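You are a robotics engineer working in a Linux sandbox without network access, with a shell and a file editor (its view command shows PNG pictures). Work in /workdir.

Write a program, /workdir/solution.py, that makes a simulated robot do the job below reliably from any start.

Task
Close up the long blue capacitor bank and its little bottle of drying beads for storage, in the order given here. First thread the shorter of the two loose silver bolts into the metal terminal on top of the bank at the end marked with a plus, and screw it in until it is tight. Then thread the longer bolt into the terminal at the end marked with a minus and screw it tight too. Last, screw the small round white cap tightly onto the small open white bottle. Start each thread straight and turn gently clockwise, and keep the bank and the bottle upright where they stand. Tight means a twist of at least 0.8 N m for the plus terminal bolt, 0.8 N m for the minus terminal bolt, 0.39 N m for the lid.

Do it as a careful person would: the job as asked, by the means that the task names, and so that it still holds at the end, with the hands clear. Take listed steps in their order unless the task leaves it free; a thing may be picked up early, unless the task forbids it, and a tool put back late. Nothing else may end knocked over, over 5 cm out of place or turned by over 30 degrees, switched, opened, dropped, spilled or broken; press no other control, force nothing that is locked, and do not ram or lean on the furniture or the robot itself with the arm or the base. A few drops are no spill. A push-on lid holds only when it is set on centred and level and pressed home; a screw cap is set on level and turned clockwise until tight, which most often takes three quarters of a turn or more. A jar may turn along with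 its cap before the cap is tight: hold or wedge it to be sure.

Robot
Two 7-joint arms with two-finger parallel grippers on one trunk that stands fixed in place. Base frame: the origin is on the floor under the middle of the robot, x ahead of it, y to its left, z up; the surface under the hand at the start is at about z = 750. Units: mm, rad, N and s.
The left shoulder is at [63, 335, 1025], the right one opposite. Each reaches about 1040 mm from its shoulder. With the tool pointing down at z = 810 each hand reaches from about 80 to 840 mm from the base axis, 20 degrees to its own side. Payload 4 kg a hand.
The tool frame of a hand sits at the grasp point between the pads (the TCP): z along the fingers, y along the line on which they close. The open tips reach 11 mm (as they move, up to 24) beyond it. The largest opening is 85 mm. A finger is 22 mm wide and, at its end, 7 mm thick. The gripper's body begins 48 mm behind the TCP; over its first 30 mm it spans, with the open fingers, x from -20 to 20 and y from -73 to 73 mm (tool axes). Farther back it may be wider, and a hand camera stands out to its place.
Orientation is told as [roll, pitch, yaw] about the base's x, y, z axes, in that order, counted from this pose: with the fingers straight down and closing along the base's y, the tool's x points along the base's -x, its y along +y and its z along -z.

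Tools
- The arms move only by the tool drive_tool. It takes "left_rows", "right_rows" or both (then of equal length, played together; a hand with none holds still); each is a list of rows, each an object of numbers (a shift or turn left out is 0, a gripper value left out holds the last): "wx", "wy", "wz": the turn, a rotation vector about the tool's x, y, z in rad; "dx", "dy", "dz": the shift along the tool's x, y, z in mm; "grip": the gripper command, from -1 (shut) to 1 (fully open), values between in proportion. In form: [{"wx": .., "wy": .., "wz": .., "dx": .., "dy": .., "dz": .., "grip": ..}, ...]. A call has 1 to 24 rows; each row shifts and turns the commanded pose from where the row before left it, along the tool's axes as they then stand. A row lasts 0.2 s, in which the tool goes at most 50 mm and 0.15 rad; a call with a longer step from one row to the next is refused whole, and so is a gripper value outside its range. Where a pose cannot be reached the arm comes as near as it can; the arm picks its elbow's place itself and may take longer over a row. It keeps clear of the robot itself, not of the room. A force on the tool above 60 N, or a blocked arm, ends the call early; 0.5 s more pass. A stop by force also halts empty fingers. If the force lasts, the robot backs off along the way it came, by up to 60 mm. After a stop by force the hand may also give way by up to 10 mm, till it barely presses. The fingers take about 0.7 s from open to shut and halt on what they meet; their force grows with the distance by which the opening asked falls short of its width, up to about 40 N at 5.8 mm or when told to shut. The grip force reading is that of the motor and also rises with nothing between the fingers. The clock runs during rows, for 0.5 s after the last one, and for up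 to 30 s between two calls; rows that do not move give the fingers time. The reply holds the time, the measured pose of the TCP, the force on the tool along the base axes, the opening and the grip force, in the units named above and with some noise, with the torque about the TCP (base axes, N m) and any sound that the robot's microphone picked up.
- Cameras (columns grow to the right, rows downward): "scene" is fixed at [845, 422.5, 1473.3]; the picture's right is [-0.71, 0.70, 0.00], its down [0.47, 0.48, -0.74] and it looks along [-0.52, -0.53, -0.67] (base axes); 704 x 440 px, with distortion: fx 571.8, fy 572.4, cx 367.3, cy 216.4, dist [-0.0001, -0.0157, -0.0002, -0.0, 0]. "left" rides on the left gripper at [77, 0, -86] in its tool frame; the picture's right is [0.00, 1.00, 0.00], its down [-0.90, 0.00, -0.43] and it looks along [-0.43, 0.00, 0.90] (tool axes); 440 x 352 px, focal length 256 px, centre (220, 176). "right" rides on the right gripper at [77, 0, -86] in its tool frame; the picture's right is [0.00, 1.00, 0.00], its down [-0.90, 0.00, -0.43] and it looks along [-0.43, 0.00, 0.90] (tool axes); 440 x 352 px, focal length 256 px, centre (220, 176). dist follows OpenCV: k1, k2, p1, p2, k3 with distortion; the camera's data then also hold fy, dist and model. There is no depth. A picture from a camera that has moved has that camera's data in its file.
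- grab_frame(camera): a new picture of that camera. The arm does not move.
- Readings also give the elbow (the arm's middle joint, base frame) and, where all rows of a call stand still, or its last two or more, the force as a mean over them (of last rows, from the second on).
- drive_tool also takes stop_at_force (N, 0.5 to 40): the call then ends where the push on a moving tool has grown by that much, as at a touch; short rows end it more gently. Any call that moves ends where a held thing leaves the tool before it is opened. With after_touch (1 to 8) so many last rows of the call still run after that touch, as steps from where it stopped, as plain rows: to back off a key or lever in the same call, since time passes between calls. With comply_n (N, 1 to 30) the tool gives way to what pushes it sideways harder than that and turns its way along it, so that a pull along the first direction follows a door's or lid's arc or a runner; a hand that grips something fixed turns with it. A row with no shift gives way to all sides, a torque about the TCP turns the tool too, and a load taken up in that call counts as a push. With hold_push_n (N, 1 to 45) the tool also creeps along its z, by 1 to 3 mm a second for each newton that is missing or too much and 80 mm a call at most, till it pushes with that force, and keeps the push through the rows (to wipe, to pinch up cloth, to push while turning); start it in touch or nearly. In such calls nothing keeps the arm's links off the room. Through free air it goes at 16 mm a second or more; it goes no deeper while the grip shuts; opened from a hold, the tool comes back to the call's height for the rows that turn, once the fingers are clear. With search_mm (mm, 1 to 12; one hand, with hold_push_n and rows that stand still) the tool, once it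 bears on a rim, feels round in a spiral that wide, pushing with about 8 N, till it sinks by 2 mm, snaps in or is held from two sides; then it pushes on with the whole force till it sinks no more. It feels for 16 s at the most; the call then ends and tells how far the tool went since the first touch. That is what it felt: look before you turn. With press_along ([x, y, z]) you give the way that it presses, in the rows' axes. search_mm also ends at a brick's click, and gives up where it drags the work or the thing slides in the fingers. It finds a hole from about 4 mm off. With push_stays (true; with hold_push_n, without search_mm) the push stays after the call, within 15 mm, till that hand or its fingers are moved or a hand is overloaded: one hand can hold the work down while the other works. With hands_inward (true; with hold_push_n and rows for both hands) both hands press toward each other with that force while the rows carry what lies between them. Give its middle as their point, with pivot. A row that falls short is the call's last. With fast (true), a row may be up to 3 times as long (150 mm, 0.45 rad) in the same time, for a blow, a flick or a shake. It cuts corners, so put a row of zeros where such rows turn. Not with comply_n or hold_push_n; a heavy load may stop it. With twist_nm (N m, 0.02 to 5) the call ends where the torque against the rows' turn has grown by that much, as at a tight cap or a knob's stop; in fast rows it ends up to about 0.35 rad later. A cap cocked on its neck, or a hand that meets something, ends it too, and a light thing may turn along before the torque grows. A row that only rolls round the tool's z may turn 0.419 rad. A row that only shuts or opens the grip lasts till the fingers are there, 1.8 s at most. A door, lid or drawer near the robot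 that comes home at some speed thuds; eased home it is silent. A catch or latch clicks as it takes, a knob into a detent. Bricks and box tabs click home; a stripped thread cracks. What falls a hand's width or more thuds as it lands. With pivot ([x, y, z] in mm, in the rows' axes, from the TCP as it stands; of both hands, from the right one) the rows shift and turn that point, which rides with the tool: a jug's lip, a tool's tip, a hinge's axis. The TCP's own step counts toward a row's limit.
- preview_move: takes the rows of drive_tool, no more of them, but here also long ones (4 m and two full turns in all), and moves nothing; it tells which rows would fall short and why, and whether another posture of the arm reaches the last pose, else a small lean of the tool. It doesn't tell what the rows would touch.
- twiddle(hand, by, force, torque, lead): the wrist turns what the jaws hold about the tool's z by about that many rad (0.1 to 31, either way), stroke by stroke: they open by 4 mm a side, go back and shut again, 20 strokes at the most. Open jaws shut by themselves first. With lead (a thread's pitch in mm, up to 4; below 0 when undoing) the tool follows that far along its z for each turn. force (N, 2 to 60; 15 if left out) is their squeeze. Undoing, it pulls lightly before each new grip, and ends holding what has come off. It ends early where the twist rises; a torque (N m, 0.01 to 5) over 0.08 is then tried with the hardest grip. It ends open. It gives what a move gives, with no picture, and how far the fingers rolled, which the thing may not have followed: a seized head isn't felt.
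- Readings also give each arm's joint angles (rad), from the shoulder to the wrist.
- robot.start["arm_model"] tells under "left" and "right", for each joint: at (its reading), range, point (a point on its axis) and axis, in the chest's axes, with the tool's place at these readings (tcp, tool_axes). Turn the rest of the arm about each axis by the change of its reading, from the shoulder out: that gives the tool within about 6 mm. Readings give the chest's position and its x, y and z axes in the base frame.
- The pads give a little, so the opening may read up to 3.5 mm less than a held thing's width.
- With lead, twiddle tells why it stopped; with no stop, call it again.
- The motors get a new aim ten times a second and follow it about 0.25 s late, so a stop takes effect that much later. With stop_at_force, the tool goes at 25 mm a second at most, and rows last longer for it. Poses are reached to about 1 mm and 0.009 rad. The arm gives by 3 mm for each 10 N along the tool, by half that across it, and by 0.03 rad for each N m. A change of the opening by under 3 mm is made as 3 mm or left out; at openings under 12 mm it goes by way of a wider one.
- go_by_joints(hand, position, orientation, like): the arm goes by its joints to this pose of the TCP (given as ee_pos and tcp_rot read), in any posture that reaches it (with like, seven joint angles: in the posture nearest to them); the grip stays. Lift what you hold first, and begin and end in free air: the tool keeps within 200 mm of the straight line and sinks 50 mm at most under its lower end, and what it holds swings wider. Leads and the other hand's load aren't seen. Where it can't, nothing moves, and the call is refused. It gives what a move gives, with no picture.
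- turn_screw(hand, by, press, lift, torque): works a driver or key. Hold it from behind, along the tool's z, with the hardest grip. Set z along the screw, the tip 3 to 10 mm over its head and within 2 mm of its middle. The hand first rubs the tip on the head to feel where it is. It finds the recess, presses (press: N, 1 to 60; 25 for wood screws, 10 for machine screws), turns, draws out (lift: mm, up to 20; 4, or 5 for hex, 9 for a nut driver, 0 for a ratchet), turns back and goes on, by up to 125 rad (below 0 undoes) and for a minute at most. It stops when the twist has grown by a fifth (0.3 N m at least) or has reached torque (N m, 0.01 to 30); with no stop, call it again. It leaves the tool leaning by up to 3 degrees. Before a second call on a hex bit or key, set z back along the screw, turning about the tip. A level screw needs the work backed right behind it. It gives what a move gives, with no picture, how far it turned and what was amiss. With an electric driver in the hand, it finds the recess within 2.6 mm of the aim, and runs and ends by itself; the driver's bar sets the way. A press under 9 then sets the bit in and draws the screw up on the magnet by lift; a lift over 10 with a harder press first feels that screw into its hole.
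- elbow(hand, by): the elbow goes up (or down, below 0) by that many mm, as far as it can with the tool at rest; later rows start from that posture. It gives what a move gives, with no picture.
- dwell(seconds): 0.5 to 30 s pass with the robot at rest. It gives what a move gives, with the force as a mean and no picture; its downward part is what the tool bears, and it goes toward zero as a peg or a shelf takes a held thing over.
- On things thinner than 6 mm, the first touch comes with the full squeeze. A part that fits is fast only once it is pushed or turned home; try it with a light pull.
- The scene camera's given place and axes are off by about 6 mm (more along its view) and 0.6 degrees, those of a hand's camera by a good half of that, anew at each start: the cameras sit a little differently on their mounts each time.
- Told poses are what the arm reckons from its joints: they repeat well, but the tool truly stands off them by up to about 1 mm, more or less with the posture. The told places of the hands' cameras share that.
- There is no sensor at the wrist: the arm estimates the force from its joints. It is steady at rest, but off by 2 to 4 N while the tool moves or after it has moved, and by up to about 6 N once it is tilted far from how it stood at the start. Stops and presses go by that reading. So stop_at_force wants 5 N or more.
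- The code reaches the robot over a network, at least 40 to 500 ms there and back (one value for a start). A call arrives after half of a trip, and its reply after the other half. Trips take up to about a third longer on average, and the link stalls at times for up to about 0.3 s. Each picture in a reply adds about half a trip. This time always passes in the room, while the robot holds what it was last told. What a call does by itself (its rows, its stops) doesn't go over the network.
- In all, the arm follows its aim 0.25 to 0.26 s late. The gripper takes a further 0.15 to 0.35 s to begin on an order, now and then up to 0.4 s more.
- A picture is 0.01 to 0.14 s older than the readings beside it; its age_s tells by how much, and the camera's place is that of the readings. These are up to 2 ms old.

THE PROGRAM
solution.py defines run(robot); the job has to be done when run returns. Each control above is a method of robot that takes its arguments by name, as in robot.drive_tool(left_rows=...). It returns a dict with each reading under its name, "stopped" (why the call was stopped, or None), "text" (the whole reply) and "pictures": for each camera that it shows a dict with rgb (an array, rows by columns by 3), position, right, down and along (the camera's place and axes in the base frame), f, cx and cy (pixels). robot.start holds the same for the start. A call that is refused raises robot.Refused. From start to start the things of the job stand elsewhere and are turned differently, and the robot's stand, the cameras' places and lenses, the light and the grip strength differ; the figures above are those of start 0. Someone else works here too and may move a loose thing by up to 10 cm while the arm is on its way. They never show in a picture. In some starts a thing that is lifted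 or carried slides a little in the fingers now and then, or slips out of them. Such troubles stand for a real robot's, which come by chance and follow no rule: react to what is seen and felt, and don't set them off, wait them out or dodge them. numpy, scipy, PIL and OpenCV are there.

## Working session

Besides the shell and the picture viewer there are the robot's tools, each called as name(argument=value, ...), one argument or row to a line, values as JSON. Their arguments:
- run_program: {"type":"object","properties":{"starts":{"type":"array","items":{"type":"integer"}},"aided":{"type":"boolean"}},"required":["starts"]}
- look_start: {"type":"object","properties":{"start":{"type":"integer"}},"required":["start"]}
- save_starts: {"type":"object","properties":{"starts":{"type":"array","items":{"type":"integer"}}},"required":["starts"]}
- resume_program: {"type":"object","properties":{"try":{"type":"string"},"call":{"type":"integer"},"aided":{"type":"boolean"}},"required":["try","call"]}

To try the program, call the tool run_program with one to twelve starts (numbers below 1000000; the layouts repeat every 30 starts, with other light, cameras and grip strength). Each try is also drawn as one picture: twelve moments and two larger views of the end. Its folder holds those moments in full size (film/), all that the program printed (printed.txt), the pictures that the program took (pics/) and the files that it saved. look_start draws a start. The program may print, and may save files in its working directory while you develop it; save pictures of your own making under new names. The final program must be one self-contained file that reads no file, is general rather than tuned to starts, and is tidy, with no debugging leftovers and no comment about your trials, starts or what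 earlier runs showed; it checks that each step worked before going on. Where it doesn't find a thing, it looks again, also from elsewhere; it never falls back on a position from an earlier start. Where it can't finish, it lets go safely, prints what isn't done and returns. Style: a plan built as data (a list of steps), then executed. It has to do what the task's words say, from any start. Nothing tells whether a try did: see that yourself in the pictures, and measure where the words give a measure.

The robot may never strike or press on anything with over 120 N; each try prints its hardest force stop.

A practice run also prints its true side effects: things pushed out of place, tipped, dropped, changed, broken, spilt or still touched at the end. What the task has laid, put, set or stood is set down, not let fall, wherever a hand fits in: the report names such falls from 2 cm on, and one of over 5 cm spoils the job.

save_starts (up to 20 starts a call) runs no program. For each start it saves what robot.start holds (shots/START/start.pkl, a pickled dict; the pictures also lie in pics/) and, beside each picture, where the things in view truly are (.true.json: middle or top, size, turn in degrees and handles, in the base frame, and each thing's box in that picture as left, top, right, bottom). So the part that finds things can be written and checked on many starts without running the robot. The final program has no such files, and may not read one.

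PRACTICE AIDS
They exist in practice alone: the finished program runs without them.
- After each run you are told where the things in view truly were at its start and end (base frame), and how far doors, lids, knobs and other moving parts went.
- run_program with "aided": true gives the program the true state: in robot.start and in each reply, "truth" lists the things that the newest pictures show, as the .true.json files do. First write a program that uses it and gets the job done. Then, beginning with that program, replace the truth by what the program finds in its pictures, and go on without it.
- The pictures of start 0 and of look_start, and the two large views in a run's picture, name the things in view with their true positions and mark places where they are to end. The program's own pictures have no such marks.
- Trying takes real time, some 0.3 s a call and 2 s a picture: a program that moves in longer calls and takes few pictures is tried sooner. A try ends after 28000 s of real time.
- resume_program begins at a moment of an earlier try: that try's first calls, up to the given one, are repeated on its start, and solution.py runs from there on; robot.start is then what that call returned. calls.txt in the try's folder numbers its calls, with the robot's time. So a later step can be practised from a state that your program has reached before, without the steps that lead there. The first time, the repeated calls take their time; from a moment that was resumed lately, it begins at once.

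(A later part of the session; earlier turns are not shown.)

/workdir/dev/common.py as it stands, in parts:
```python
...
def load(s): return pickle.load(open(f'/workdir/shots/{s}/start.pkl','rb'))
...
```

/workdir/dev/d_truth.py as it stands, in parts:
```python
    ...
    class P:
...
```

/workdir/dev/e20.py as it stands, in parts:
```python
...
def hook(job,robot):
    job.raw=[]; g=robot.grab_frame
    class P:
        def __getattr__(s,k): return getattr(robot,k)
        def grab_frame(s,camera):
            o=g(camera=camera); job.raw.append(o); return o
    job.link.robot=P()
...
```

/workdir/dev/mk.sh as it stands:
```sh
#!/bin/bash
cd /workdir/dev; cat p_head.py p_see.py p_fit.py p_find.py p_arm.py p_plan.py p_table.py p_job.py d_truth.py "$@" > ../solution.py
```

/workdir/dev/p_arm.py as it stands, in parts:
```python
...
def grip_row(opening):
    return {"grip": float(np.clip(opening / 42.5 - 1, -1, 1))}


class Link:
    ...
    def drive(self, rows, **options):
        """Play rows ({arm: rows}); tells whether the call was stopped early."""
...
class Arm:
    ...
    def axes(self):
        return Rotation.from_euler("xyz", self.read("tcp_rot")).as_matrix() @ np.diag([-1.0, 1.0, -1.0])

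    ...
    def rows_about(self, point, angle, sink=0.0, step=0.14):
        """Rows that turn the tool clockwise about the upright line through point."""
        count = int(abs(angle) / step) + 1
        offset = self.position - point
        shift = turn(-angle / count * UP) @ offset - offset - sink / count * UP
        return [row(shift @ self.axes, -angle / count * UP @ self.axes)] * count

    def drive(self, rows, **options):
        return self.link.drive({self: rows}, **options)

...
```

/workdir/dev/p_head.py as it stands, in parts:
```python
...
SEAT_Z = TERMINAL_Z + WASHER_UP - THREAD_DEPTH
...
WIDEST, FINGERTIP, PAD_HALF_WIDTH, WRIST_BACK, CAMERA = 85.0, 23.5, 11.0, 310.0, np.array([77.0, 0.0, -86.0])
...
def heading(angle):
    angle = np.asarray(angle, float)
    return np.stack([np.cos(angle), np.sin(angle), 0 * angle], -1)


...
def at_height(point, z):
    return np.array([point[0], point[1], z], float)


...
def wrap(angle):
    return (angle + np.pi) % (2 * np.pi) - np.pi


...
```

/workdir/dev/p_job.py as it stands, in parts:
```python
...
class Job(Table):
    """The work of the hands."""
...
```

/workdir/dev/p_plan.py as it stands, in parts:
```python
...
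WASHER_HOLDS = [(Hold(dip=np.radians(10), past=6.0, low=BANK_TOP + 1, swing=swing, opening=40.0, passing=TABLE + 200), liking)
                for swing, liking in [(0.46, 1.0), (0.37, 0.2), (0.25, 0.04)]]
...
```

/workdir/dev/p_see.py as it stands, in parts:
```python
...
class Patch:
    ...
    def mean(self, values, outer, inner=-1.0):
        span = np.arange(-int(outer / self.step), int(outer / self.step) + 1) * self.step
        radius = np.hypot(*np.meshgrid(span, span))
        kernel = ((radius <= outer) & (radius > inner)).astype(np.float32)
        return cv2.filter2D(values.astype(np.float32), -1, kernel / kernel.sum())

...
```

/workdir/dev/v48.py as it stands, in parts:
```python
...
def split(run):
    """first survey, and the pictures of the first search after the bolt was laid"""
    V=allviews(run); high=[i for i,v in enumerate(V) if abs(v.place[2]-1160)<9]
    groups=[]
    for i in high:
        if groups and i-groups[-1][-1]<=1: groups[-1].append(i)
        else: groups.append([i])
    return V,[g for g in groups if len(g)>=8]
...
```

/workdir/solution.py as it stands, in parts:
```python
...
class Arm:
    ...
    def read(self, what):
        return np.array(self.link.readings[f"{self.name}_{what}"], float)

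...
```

```bash
cd /workdir/dev; cat > e69.py <<'E'

def run(robot):
    job=Job(robot); hook(job,robot)
    holder,turner=sorted(job.arms,key=lambda a:abs(a.axes[2,2]))
    hold=WASHER_HOLDS[0][0]
    ct=at_height(turner.position,SEAT_Z)
    ch=at_height(holder.position+holder.axes@[-PAD_HALF_WIDTH,0,FINGERTIP]-hold.past*heading(holder.angle),SEAT_Z)
    C={holder:ch,turner:ct}; A={a:a.angle for a in C}; P={a:a.position for a in C}
    def back():
        job.link.drive({a:[grip_row(40),{},{}] for a in C})
        job.link.drive({a:a.rows_about(C[a],wrap(a.angle-A[a]))+[{}] for a in C})
    for i in range(3):
        job.link.drive({a:[grip_row(0),{},{}] for a in C}); job.link.drive({a:a.rows_about(C[a],0.44,step=0.03) for a in C}); back()
    for grip,l0,n in ((0,0.48,16),(40,0.08,8)):
        level={a:l0 for a in C}; L=[]
        for i in range(n):
            job.link.drive({a:[grip_row(grip),{},{}] for a in C}); L.append([round(level[a]*100) for a in C])
            for a in C:
                s=a.drive(a.rows_about(C[a],0.07,step=0.012),twist_nm=level[a]); level[a]=max(0.02,level[a]+(0.03 if s else -0.03))
            back()
        print(grip,np.array(L).T.tolist(),np.mean(L[3:],0).round(),[(a.position-P[a]).round(1).tolist() for a in C])
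E
./mk.sh e69.py
```

```text
(no output)
```

resume_program(
  try="056_start307",
  call=184,
)

```text
start 307: the program ran to its end; ended at 713 s after 132 calls; force stops 0; side effects: none; picture: runs/074_start307/film.png
truly, at the start (base frame, mm): supercapacitor bank middle [513.0, -166.0, 821.0], turned -176.0 degrees; silica gel bottle middle [303.0, 324.0, 782.0], turned 157.0 degrees; minus terminal bolt middle [380.0, -70.0, 784.0], turned 90.0 degrees; plus terminal bolt middle [380.0, -230.0, 776.0], turned 90.0 degrees; minus terminal nut middle [380.0, -70.0, 765.0], turned to 90.0 degrees (shut 0.0, open 12470.0); plus terminal washer middle [380.0, -230.0, 758.0], slid to -0.2 (shut 0.0, open 27.0); minus terminal washer middle [380.0, -70.0, 758.0], slid to -0.2 (shut 0.0, open 43.0); lid middle [370.0, 70.0, 756.0], turned 90.0 degrees; steel parts dish middle [650.0, 295.0, 771.0], turned 90.0 degrees; insulating tape middle [620.0, 100.0, 759.0], turned 90.0 degrees
truly, at the end (base frame, mm): supercapacitor bank middle [513.0, -166.0, 821.0], turned -176.0 degrees; silica gel bottle middle [303.0, 324.0, 782.0], turned 157.0 degrees; plus terminal bolt middle [671.0, -156.0, 911.0], turned 82.0 degrees; plus terminal nut middle [671.0, -156.0, 900.0], turned to 90.0 degrees (shut 0.0, open 7862.0); plus spring washer middle [671.0, -156.0, 896.0], slid to 0.3 (shut 0.0, open 28.0); plus terminal washer middle [671.0, -156.0, 894.0], slid to -0.1 (shut 0.0, open 27.0); multimeter hold button middle [773.0, -307.0, 781.0], slid to -0.0 (shut 0.0, open 2.0); multimeter range dial middle [806.0, -287.0, 784.0], turned to 54.0 degrees (shut 0.0, open 180.0); multimeter middle [790.0, -285.0, 766.0], turned 83.0 degrees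; black clip lead middle [863.0, -193.0, 752.0]; black probe-end clip lever middle [758.0, -381.0, 761.0], turned to 3.1 degrees (shut 0.0, open 38.0); black probe-end clip middle [759.0, -378.0, 755.0], turned -101.0 degrees; insulating tape middle [620.0, 100.0, 759.0], turned 90.0 degrees; nine-volt battery middle [718.0, 115.0, 774.0], turned 75.0 degrees; black test probe middle [728.0, -443.0, 756.0], turned 57.0 degrees; adapter minus wire middle [920.0, -416.0, 752.0]
truly, parts that move: minus terminal nut turns from 0 (shut) to 12470 (open) degrees: 90 at the start, 90 to 90 on the way, 90 at the end; plus terminal washer slides from 0 (shut) to 27 (open) mm: -0.2 at the start, -0.2 to 0 on the way, -0.1 at the end; minus terminal washer slides from 0 (shut) to 43 (open) mm: -0.2 at the start, -0.2 to -0.2 on the way, -0.2 at the end; plus terminal nut turns from 0 (shut) to 7862 (open) degrees: 90 at the start, 90 to 90 on the way, 90 at the end; plus spring washer slides from 0 (shut) to 28 (open) mm: 0.3 at the start, 0.3 to 0.3 on the way, 0.3 at the end; multimeter hold button slides from 0 (shut) to 2 (open) mm: -0 at the start, -0 to -0 on the way, -0 at the end; multimeter range dial turns from 0 (shut) to 180 (open) degrees: 54 at the start, 54 to 54 on the way, 54 at the end; black probe-end clip lever turns from 0 (shut) to 38 (open) degrees: 3.1 at the start, 3.1 to 3.1 on the way, 3.1 at the end
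0 [[48, 45, 42, 39, 36, 39, 36, 39, 36, 39, 36, 33, 36, 39, 36, 39], [48, 45, 48, 45, 48, 45, 42, 39, 42, 45, 42, 45, 42, 39, 42, 39]] [37. 43.] [[1.7, -1.6, 0.7], [1.4, 1.4, 1.6]]
40 [[8, 5, 8, 11, 14, 11, 8, 5], [8, 5, 8, 11, 14, 11, 14, 11]] [10. 12.] [[0.8, -1.4, 1.1], [2.1, 0.5, 0.9]]
```

resume_program(
  try="056_start322",
  call=185,
)

```text
start 322: the program ran to its end; ended at 685 s after 132 calls; force stops 0; side effects: none; picture: runs/075_start322/film.png
truly, at the start (base frame, mm): supercapacitor bank middle [402.0, -132.0, 821.0], turned -95.0 degrees; silica gel bottle middle [399.0, 238.0, 782.0], turned 130.0 degrees; plus terminal bolt middle [330.0, -180.0, 776.0], turned 90.0 degrees; minus terminal bolt middle [330.0, -20.0, 784.0], turned 90.0 degrees; plus terminal washer middle [330.0, -180.0, 758.0], slid to -0.2 (shut 0.0, open 27.0); minus terminal nut middle [330.0, -20.0, 765.0], turned to 90.0 degrees (shut 0.0, open 12470.0); minus terminal washer middle [330.0, -20.0, 758.0], slid to -0.2 (shut 0.0, open 43.0); lid middle [320.0, 120.0, 756.0], turned 90.0 degrees; insulating tape middle [570.0, 150.0, 759.0], turned 90.0 degrees
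truly, at the end (base frame, mm): supercapacitor bank middle [402.0, -131.0, 821.0], turned -96.0 degrees; silica gel bottle middle [399.0, 238.0, 782.0], turned 130.0 degrees; plus terminal bolt middle [419.0, 27.0, 911.0], turned 144.0 degrees; plus terminal nut middle [419.0, 27.0, 900.0], turned to 88.9 degrees (shut 0.0, open 7862.0); plus spring washer middle [419.0, 27.0, 896.0], slid to 0.3 (shut 0.0, open 28.0); plus terminal washer middle [419.0, 27.0, 894.0], slid to -0.1 (shut 0.0, open 27.0); minus terminal bolt middle [330.0, -20.0, 784.0], turned 90.0 degrees; lid middle [320.0, 120.0, 756.0], turned 90.0 degrees; insulating tape middle [570.0, 150.0, 759.0], turned 90.0 degrees; multimeter middle [740.0, -235.0, 766.0], turned 83.0 degrees
truly, parts that move: plus terminal washer slides from 0 (shut) to 27 (open) mm: -0.2 at the start, -0.2 to 0 on the way, -0.1 at the end; minus terminal nut turns from 0 (shut) to 12470 (open) degrees: 90 at the start, 90 to 90 on the way, 90 at the end; minus terminal washer slides from 0 (shut) to 43 (open) mm: -0.2 at the start, -0.2 to -0.2 on the way, -0.2 at the end; plus terminal nut turns from 0 (shut) to 7862 (open) degrees: 90 at the start, 88.9 to 90 on the way, 88.9 at the end; plus spring washer slides from 0 (shut) to 28 (open) mm: 0.3 at the start, 0.3 to 0.3 on the way, 0.3 at the end; multimeter range dial turns from 0 (shut) to 180 (open) degrees: 54 at the start, 54 to 54 on the way, 54 at the end
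0 [[48, 51, 48, 51, 54, 57, 60, 63, 66, 69, 72, 69, 66, 69, 72, 69], [48, 45, 48, 51, 48, 51, 48, 51, 48, 51, 48, 51, 54, 51, 48, 51]] [64. 50.] [[1.5, -0.1, -0.8], [-0.1, 1.0, 1.8]]
40 [[8, 5, 8, 11, 8, 5, 8, 11], [8, 11, 8, 5, 2, 5, 2, 5]] [9. 4.] [[1.2, 1.8, -0.8], [-0.1, 0.5, 1.0]]
```

```bash
cd /workdir; python - <<'P'
import json,glob,collections,numpy as np
D=collections.defaultdict(list)
for f in glob.glob('shots/*/pics/*.true.json')+glob.glob('shots/*/*.true.json'):
    j=json.load(open(f)); j=j if isinstance(j,list) else j.get('things',j.get('truth'))
    for t in j: D[t['name']].append((f.split('/')[1],t.get('centre') or t.get('top'),t.get('size')))
for k,v in sorted(D.items()):
    c=np.array([x[1] for x in v if x[1]]); print(k,len({x[0] for x in v}),c.min(0)[:2].astype(int).tolist(),c.max(0)[:2].astype(int).tolist(),v[0][2] and [int(s) for s in v[0][2]],end=' | ')
P
```

```text
black box lid 2 [626, -534] [676, -534] [125, 121, 14] | black probe lead 1 [772, -393] [772, -393] None | black storage box 2 [626, -534] [676, -534] [120, 116, 58] | blank disc 2 [713, -671] [763, -670] [120, 119, 1] | clear disc case 2 [628, -540] [678, -540] [142, 125, 9] | disc case lid 2 [628, -540] [678, -540] None | disc spindle 1 [714, -671] [714, -671] [150, 150, 109] | insulating tape 19 [570, 50] [670, 200] [62, 62, 19] | lid 29 [320, 20] [420, 170] [31, 31, 12] | minus terminal bolt 28 [330, -120] [430, 30] [18, 18, 68] | minus terminal nut 28 [330, -120] [430, 30] None | minus terminal washer 28 [330, -120] [430, 30] None | multimeter 1 [740, -235] [740, -235] [73, 139, 32] | multimeter range dial 1 [756, -237] [756, -237] None | nine-volt battery 9 [668, 15] [768, 215] [26, 17, 48] | offcut of white wire 2 [694, -719] [744, -719] None | pen pot 5 [545, 520] [595, 620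] [80, 80, 98] | plus terminal bolt 27 [330, -280] [430, -130] [18, 18, 52] | plus terminal nut 22 [330, -280] [430, -130] None | plus terminal washer 27 [330, -280] [430, -130] None | power strip switch 1 [823, -578] [823, -578] None | red test probe 1 [772, -403] [772, -403] [112, 13, 13] | round battery 8 [665, 140] [765, 290] [50, 14, 14] | shrink-wrapped pack of blank discs 2 [714, -671] [764, -671] [120, 119, 49] | silica gel bottle 30 [259, 13] [660, 497] [41, 28, 64] | steel parts dish 14 [600, 245] [700, 395] [150, 146, 42] | supercapacitor bank 30 [402, -206] [840, 129] [374, 62, 143] | test lamp 1 [850, 50] [850, 50] [70, 40, 43] | 
```

```bash
cd /workdir; ls runs/057_start339/film | head -20; grep -il "spanner\|wrench" -r shots start0 runs/*/log.txt runs/*/printed.txt 2>/dev/null | head; python - <<'P'
import pickle,glob
names={}
for f in glob.glob('/workdir/runs/*/data.pkl'):
    try:
        for s in pickle.load(open(f,'rb')):
            T=s.get('truth',{})
            T=T if isinstance(T,dict) else {t['name']:t for t in T}
            for k,v in T.items(): names[k]=v
    except Exception as e: pass
print(sorted(names))
for k in names:
    if any(w in k for w in ('spanner','wrench','plier','driver','socket')): print(names[k])
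P
```

```text
00_0s.png
01_61s.png
02_117s.png
03_269s.png
04_396s.png
05_620s.png
06_858s.png
07_1255s.png
08_1491s.png
09_1861s.png
10_2204s.png
11_2649s.png
['black banana plug', 'black box lid', 'black clip lead', 'black meter lead', 'black probe lead', 'black probe-end clip', 'black probe-end clip lever', 'black storage box', 'black test probe', 'blank disc', 'ceramic fuse', 'clear disc case', 'disc case lid', 'disc spindle', 'insulating tape', 'lid', 'minus spring washer', 'minus terminal bolt', 'minus terminal nut', 'minus terminal washer', 'multimeter', 'multimeter hold button', 'multimeter range dial', 'nine-volt battery', 'pen pot', 'plus spring washer', 'plus terminal bolt', 'plus terminal nut', 'plus terminal washer', 'red banana plug', 'red meter lead', 'red probe-end clip', 'red probe-end clip lever', 'red test probe', 'round battery', 'shrink-wrapped pack of blank discs', 'silica gel bottle', 'steel parts dish', 'supercapacitor bank', 'test lamp', 'tied coil of test leads', 'yellow duster']
```

```bash
cd /workdir/dev && ./final.sh; cmp ../solution.py bak8/solution_057.py && echo SAME; wc -l ../solution.py; python -c "import ast;ast.parse(open('/workdir/solution.py').read())"; head -60 ../solution.py
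```

```text
unused name origin
unused name righting
undefined set()
1624 lines; longest 143 over 130: 17
SAME
1623 ../solution.py
"""Screw two bolts into a capacitor bank and a cap onto a bottle. Units: mm, rad, N, N m."""
import collections
import contextlib
import dataclasses
import functools
import itertools
import operator

import cv2
import numpy as np
from scipy.optimize import least_squares
from scipy.spatial.transform import Rotation

TABLE, NEAR_EDGE = 750.0, 130.0
MAP_MIDDLE, MAP_SPAN = np.array([560.0, 0.0, TABLE]), np.arange(-304, 305) * 2.5
BANK_TOP, BANK_RADIUS, SIGN_INWARD = TABLE + 140.0, 31.0, 49.0
TERMINAL_Z, TERMINAL_RADIUS, TERMINAL_SPAN = TABLE + 143.0, 11.0, 326.0
BOLT_LENGTH = {"short bolt": 52.0, "long bolt": 68.0}
WASHER_UP, WASHER_RADIUS, FLANGE_DOWN, FLANGE_RADIUS = 9.3, 14.0, 7.0, 8.6
BOLT_SPAN = {name: length - FLANGE_DOWN - WASHER_UP for name, length in BOLT_LENGTH.items()}
PITCH, THREAD_DEPTH, THREAD_TURNS = 1.25, 8.0, 6.1
SEAT_Z = TERMINAL_Z + WASHER_UP - THREAD_DEPTH
CAP_HEIGHT, CAP_RADIUS = 12.0, 15.3
MOUTH_Z, MOUTH_AXES, BOTTLE_AXES = TABLE + 64.0, (10.5, 7.0), (20.5, 14.0)
NECK_AXES, CAPPED_Z = (12.0, 8.7), MOUTH_Z + 6.5

WIDEST, FINGERTIP, PAD_HALF_WIDTH, WRIST_BACK, CAMERA = 85.0, 23.5, 11.0, 310.0, np.array([77.0, 0.0, -86.0])
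STRETCH, FARTHEST_LOOK, SLANT, STEEP = (258.0, 728.0), 640.0, 0.65, 0.2
BACK_OFF, SWING_HEIGHT = 70.0, TABLE + 310.0
BOLT_TWIST, CAP_TWIST, TRIES = 0.8, 0.39, 5
OUTLOOKS = ([(490, 420, 0), (330, 280, -90), (440, 230, 0), (600, 170, 0), (400, -20, -90)],
            [(490, -330, 0), (330, -280, 90), (440, -200, 0), (600, -130, 0), (400, -60, 90)])
TRUNK = [(np.array([x, y]), np.array([back, y]), 50.0, top)
         for x, back, y, top in [(20, -400, 0, 2000), (60, 60, 330, 1025), (60, 60, -330, 1025)]]
UP = np.array([0.0, 0.0, 1.0])
QUARTER = np.pi / 2
by_score = operator.itemgetter(0)


class Setback(Exception):
    """A step did not work out; it may be tried again."""


class OutOfReach(Setback):
    """An arm fell short of a pose."""


class Hopeless(Setback):
    """A step cannot be done from where the robot stands."""


def turn(vector):
    return Rotation.from_rotvec(vector).as_matrix()


def turn_of(matrix):
    return Rotation.from_matrix(matrix).as_rotvec()


def heading(angle):
```

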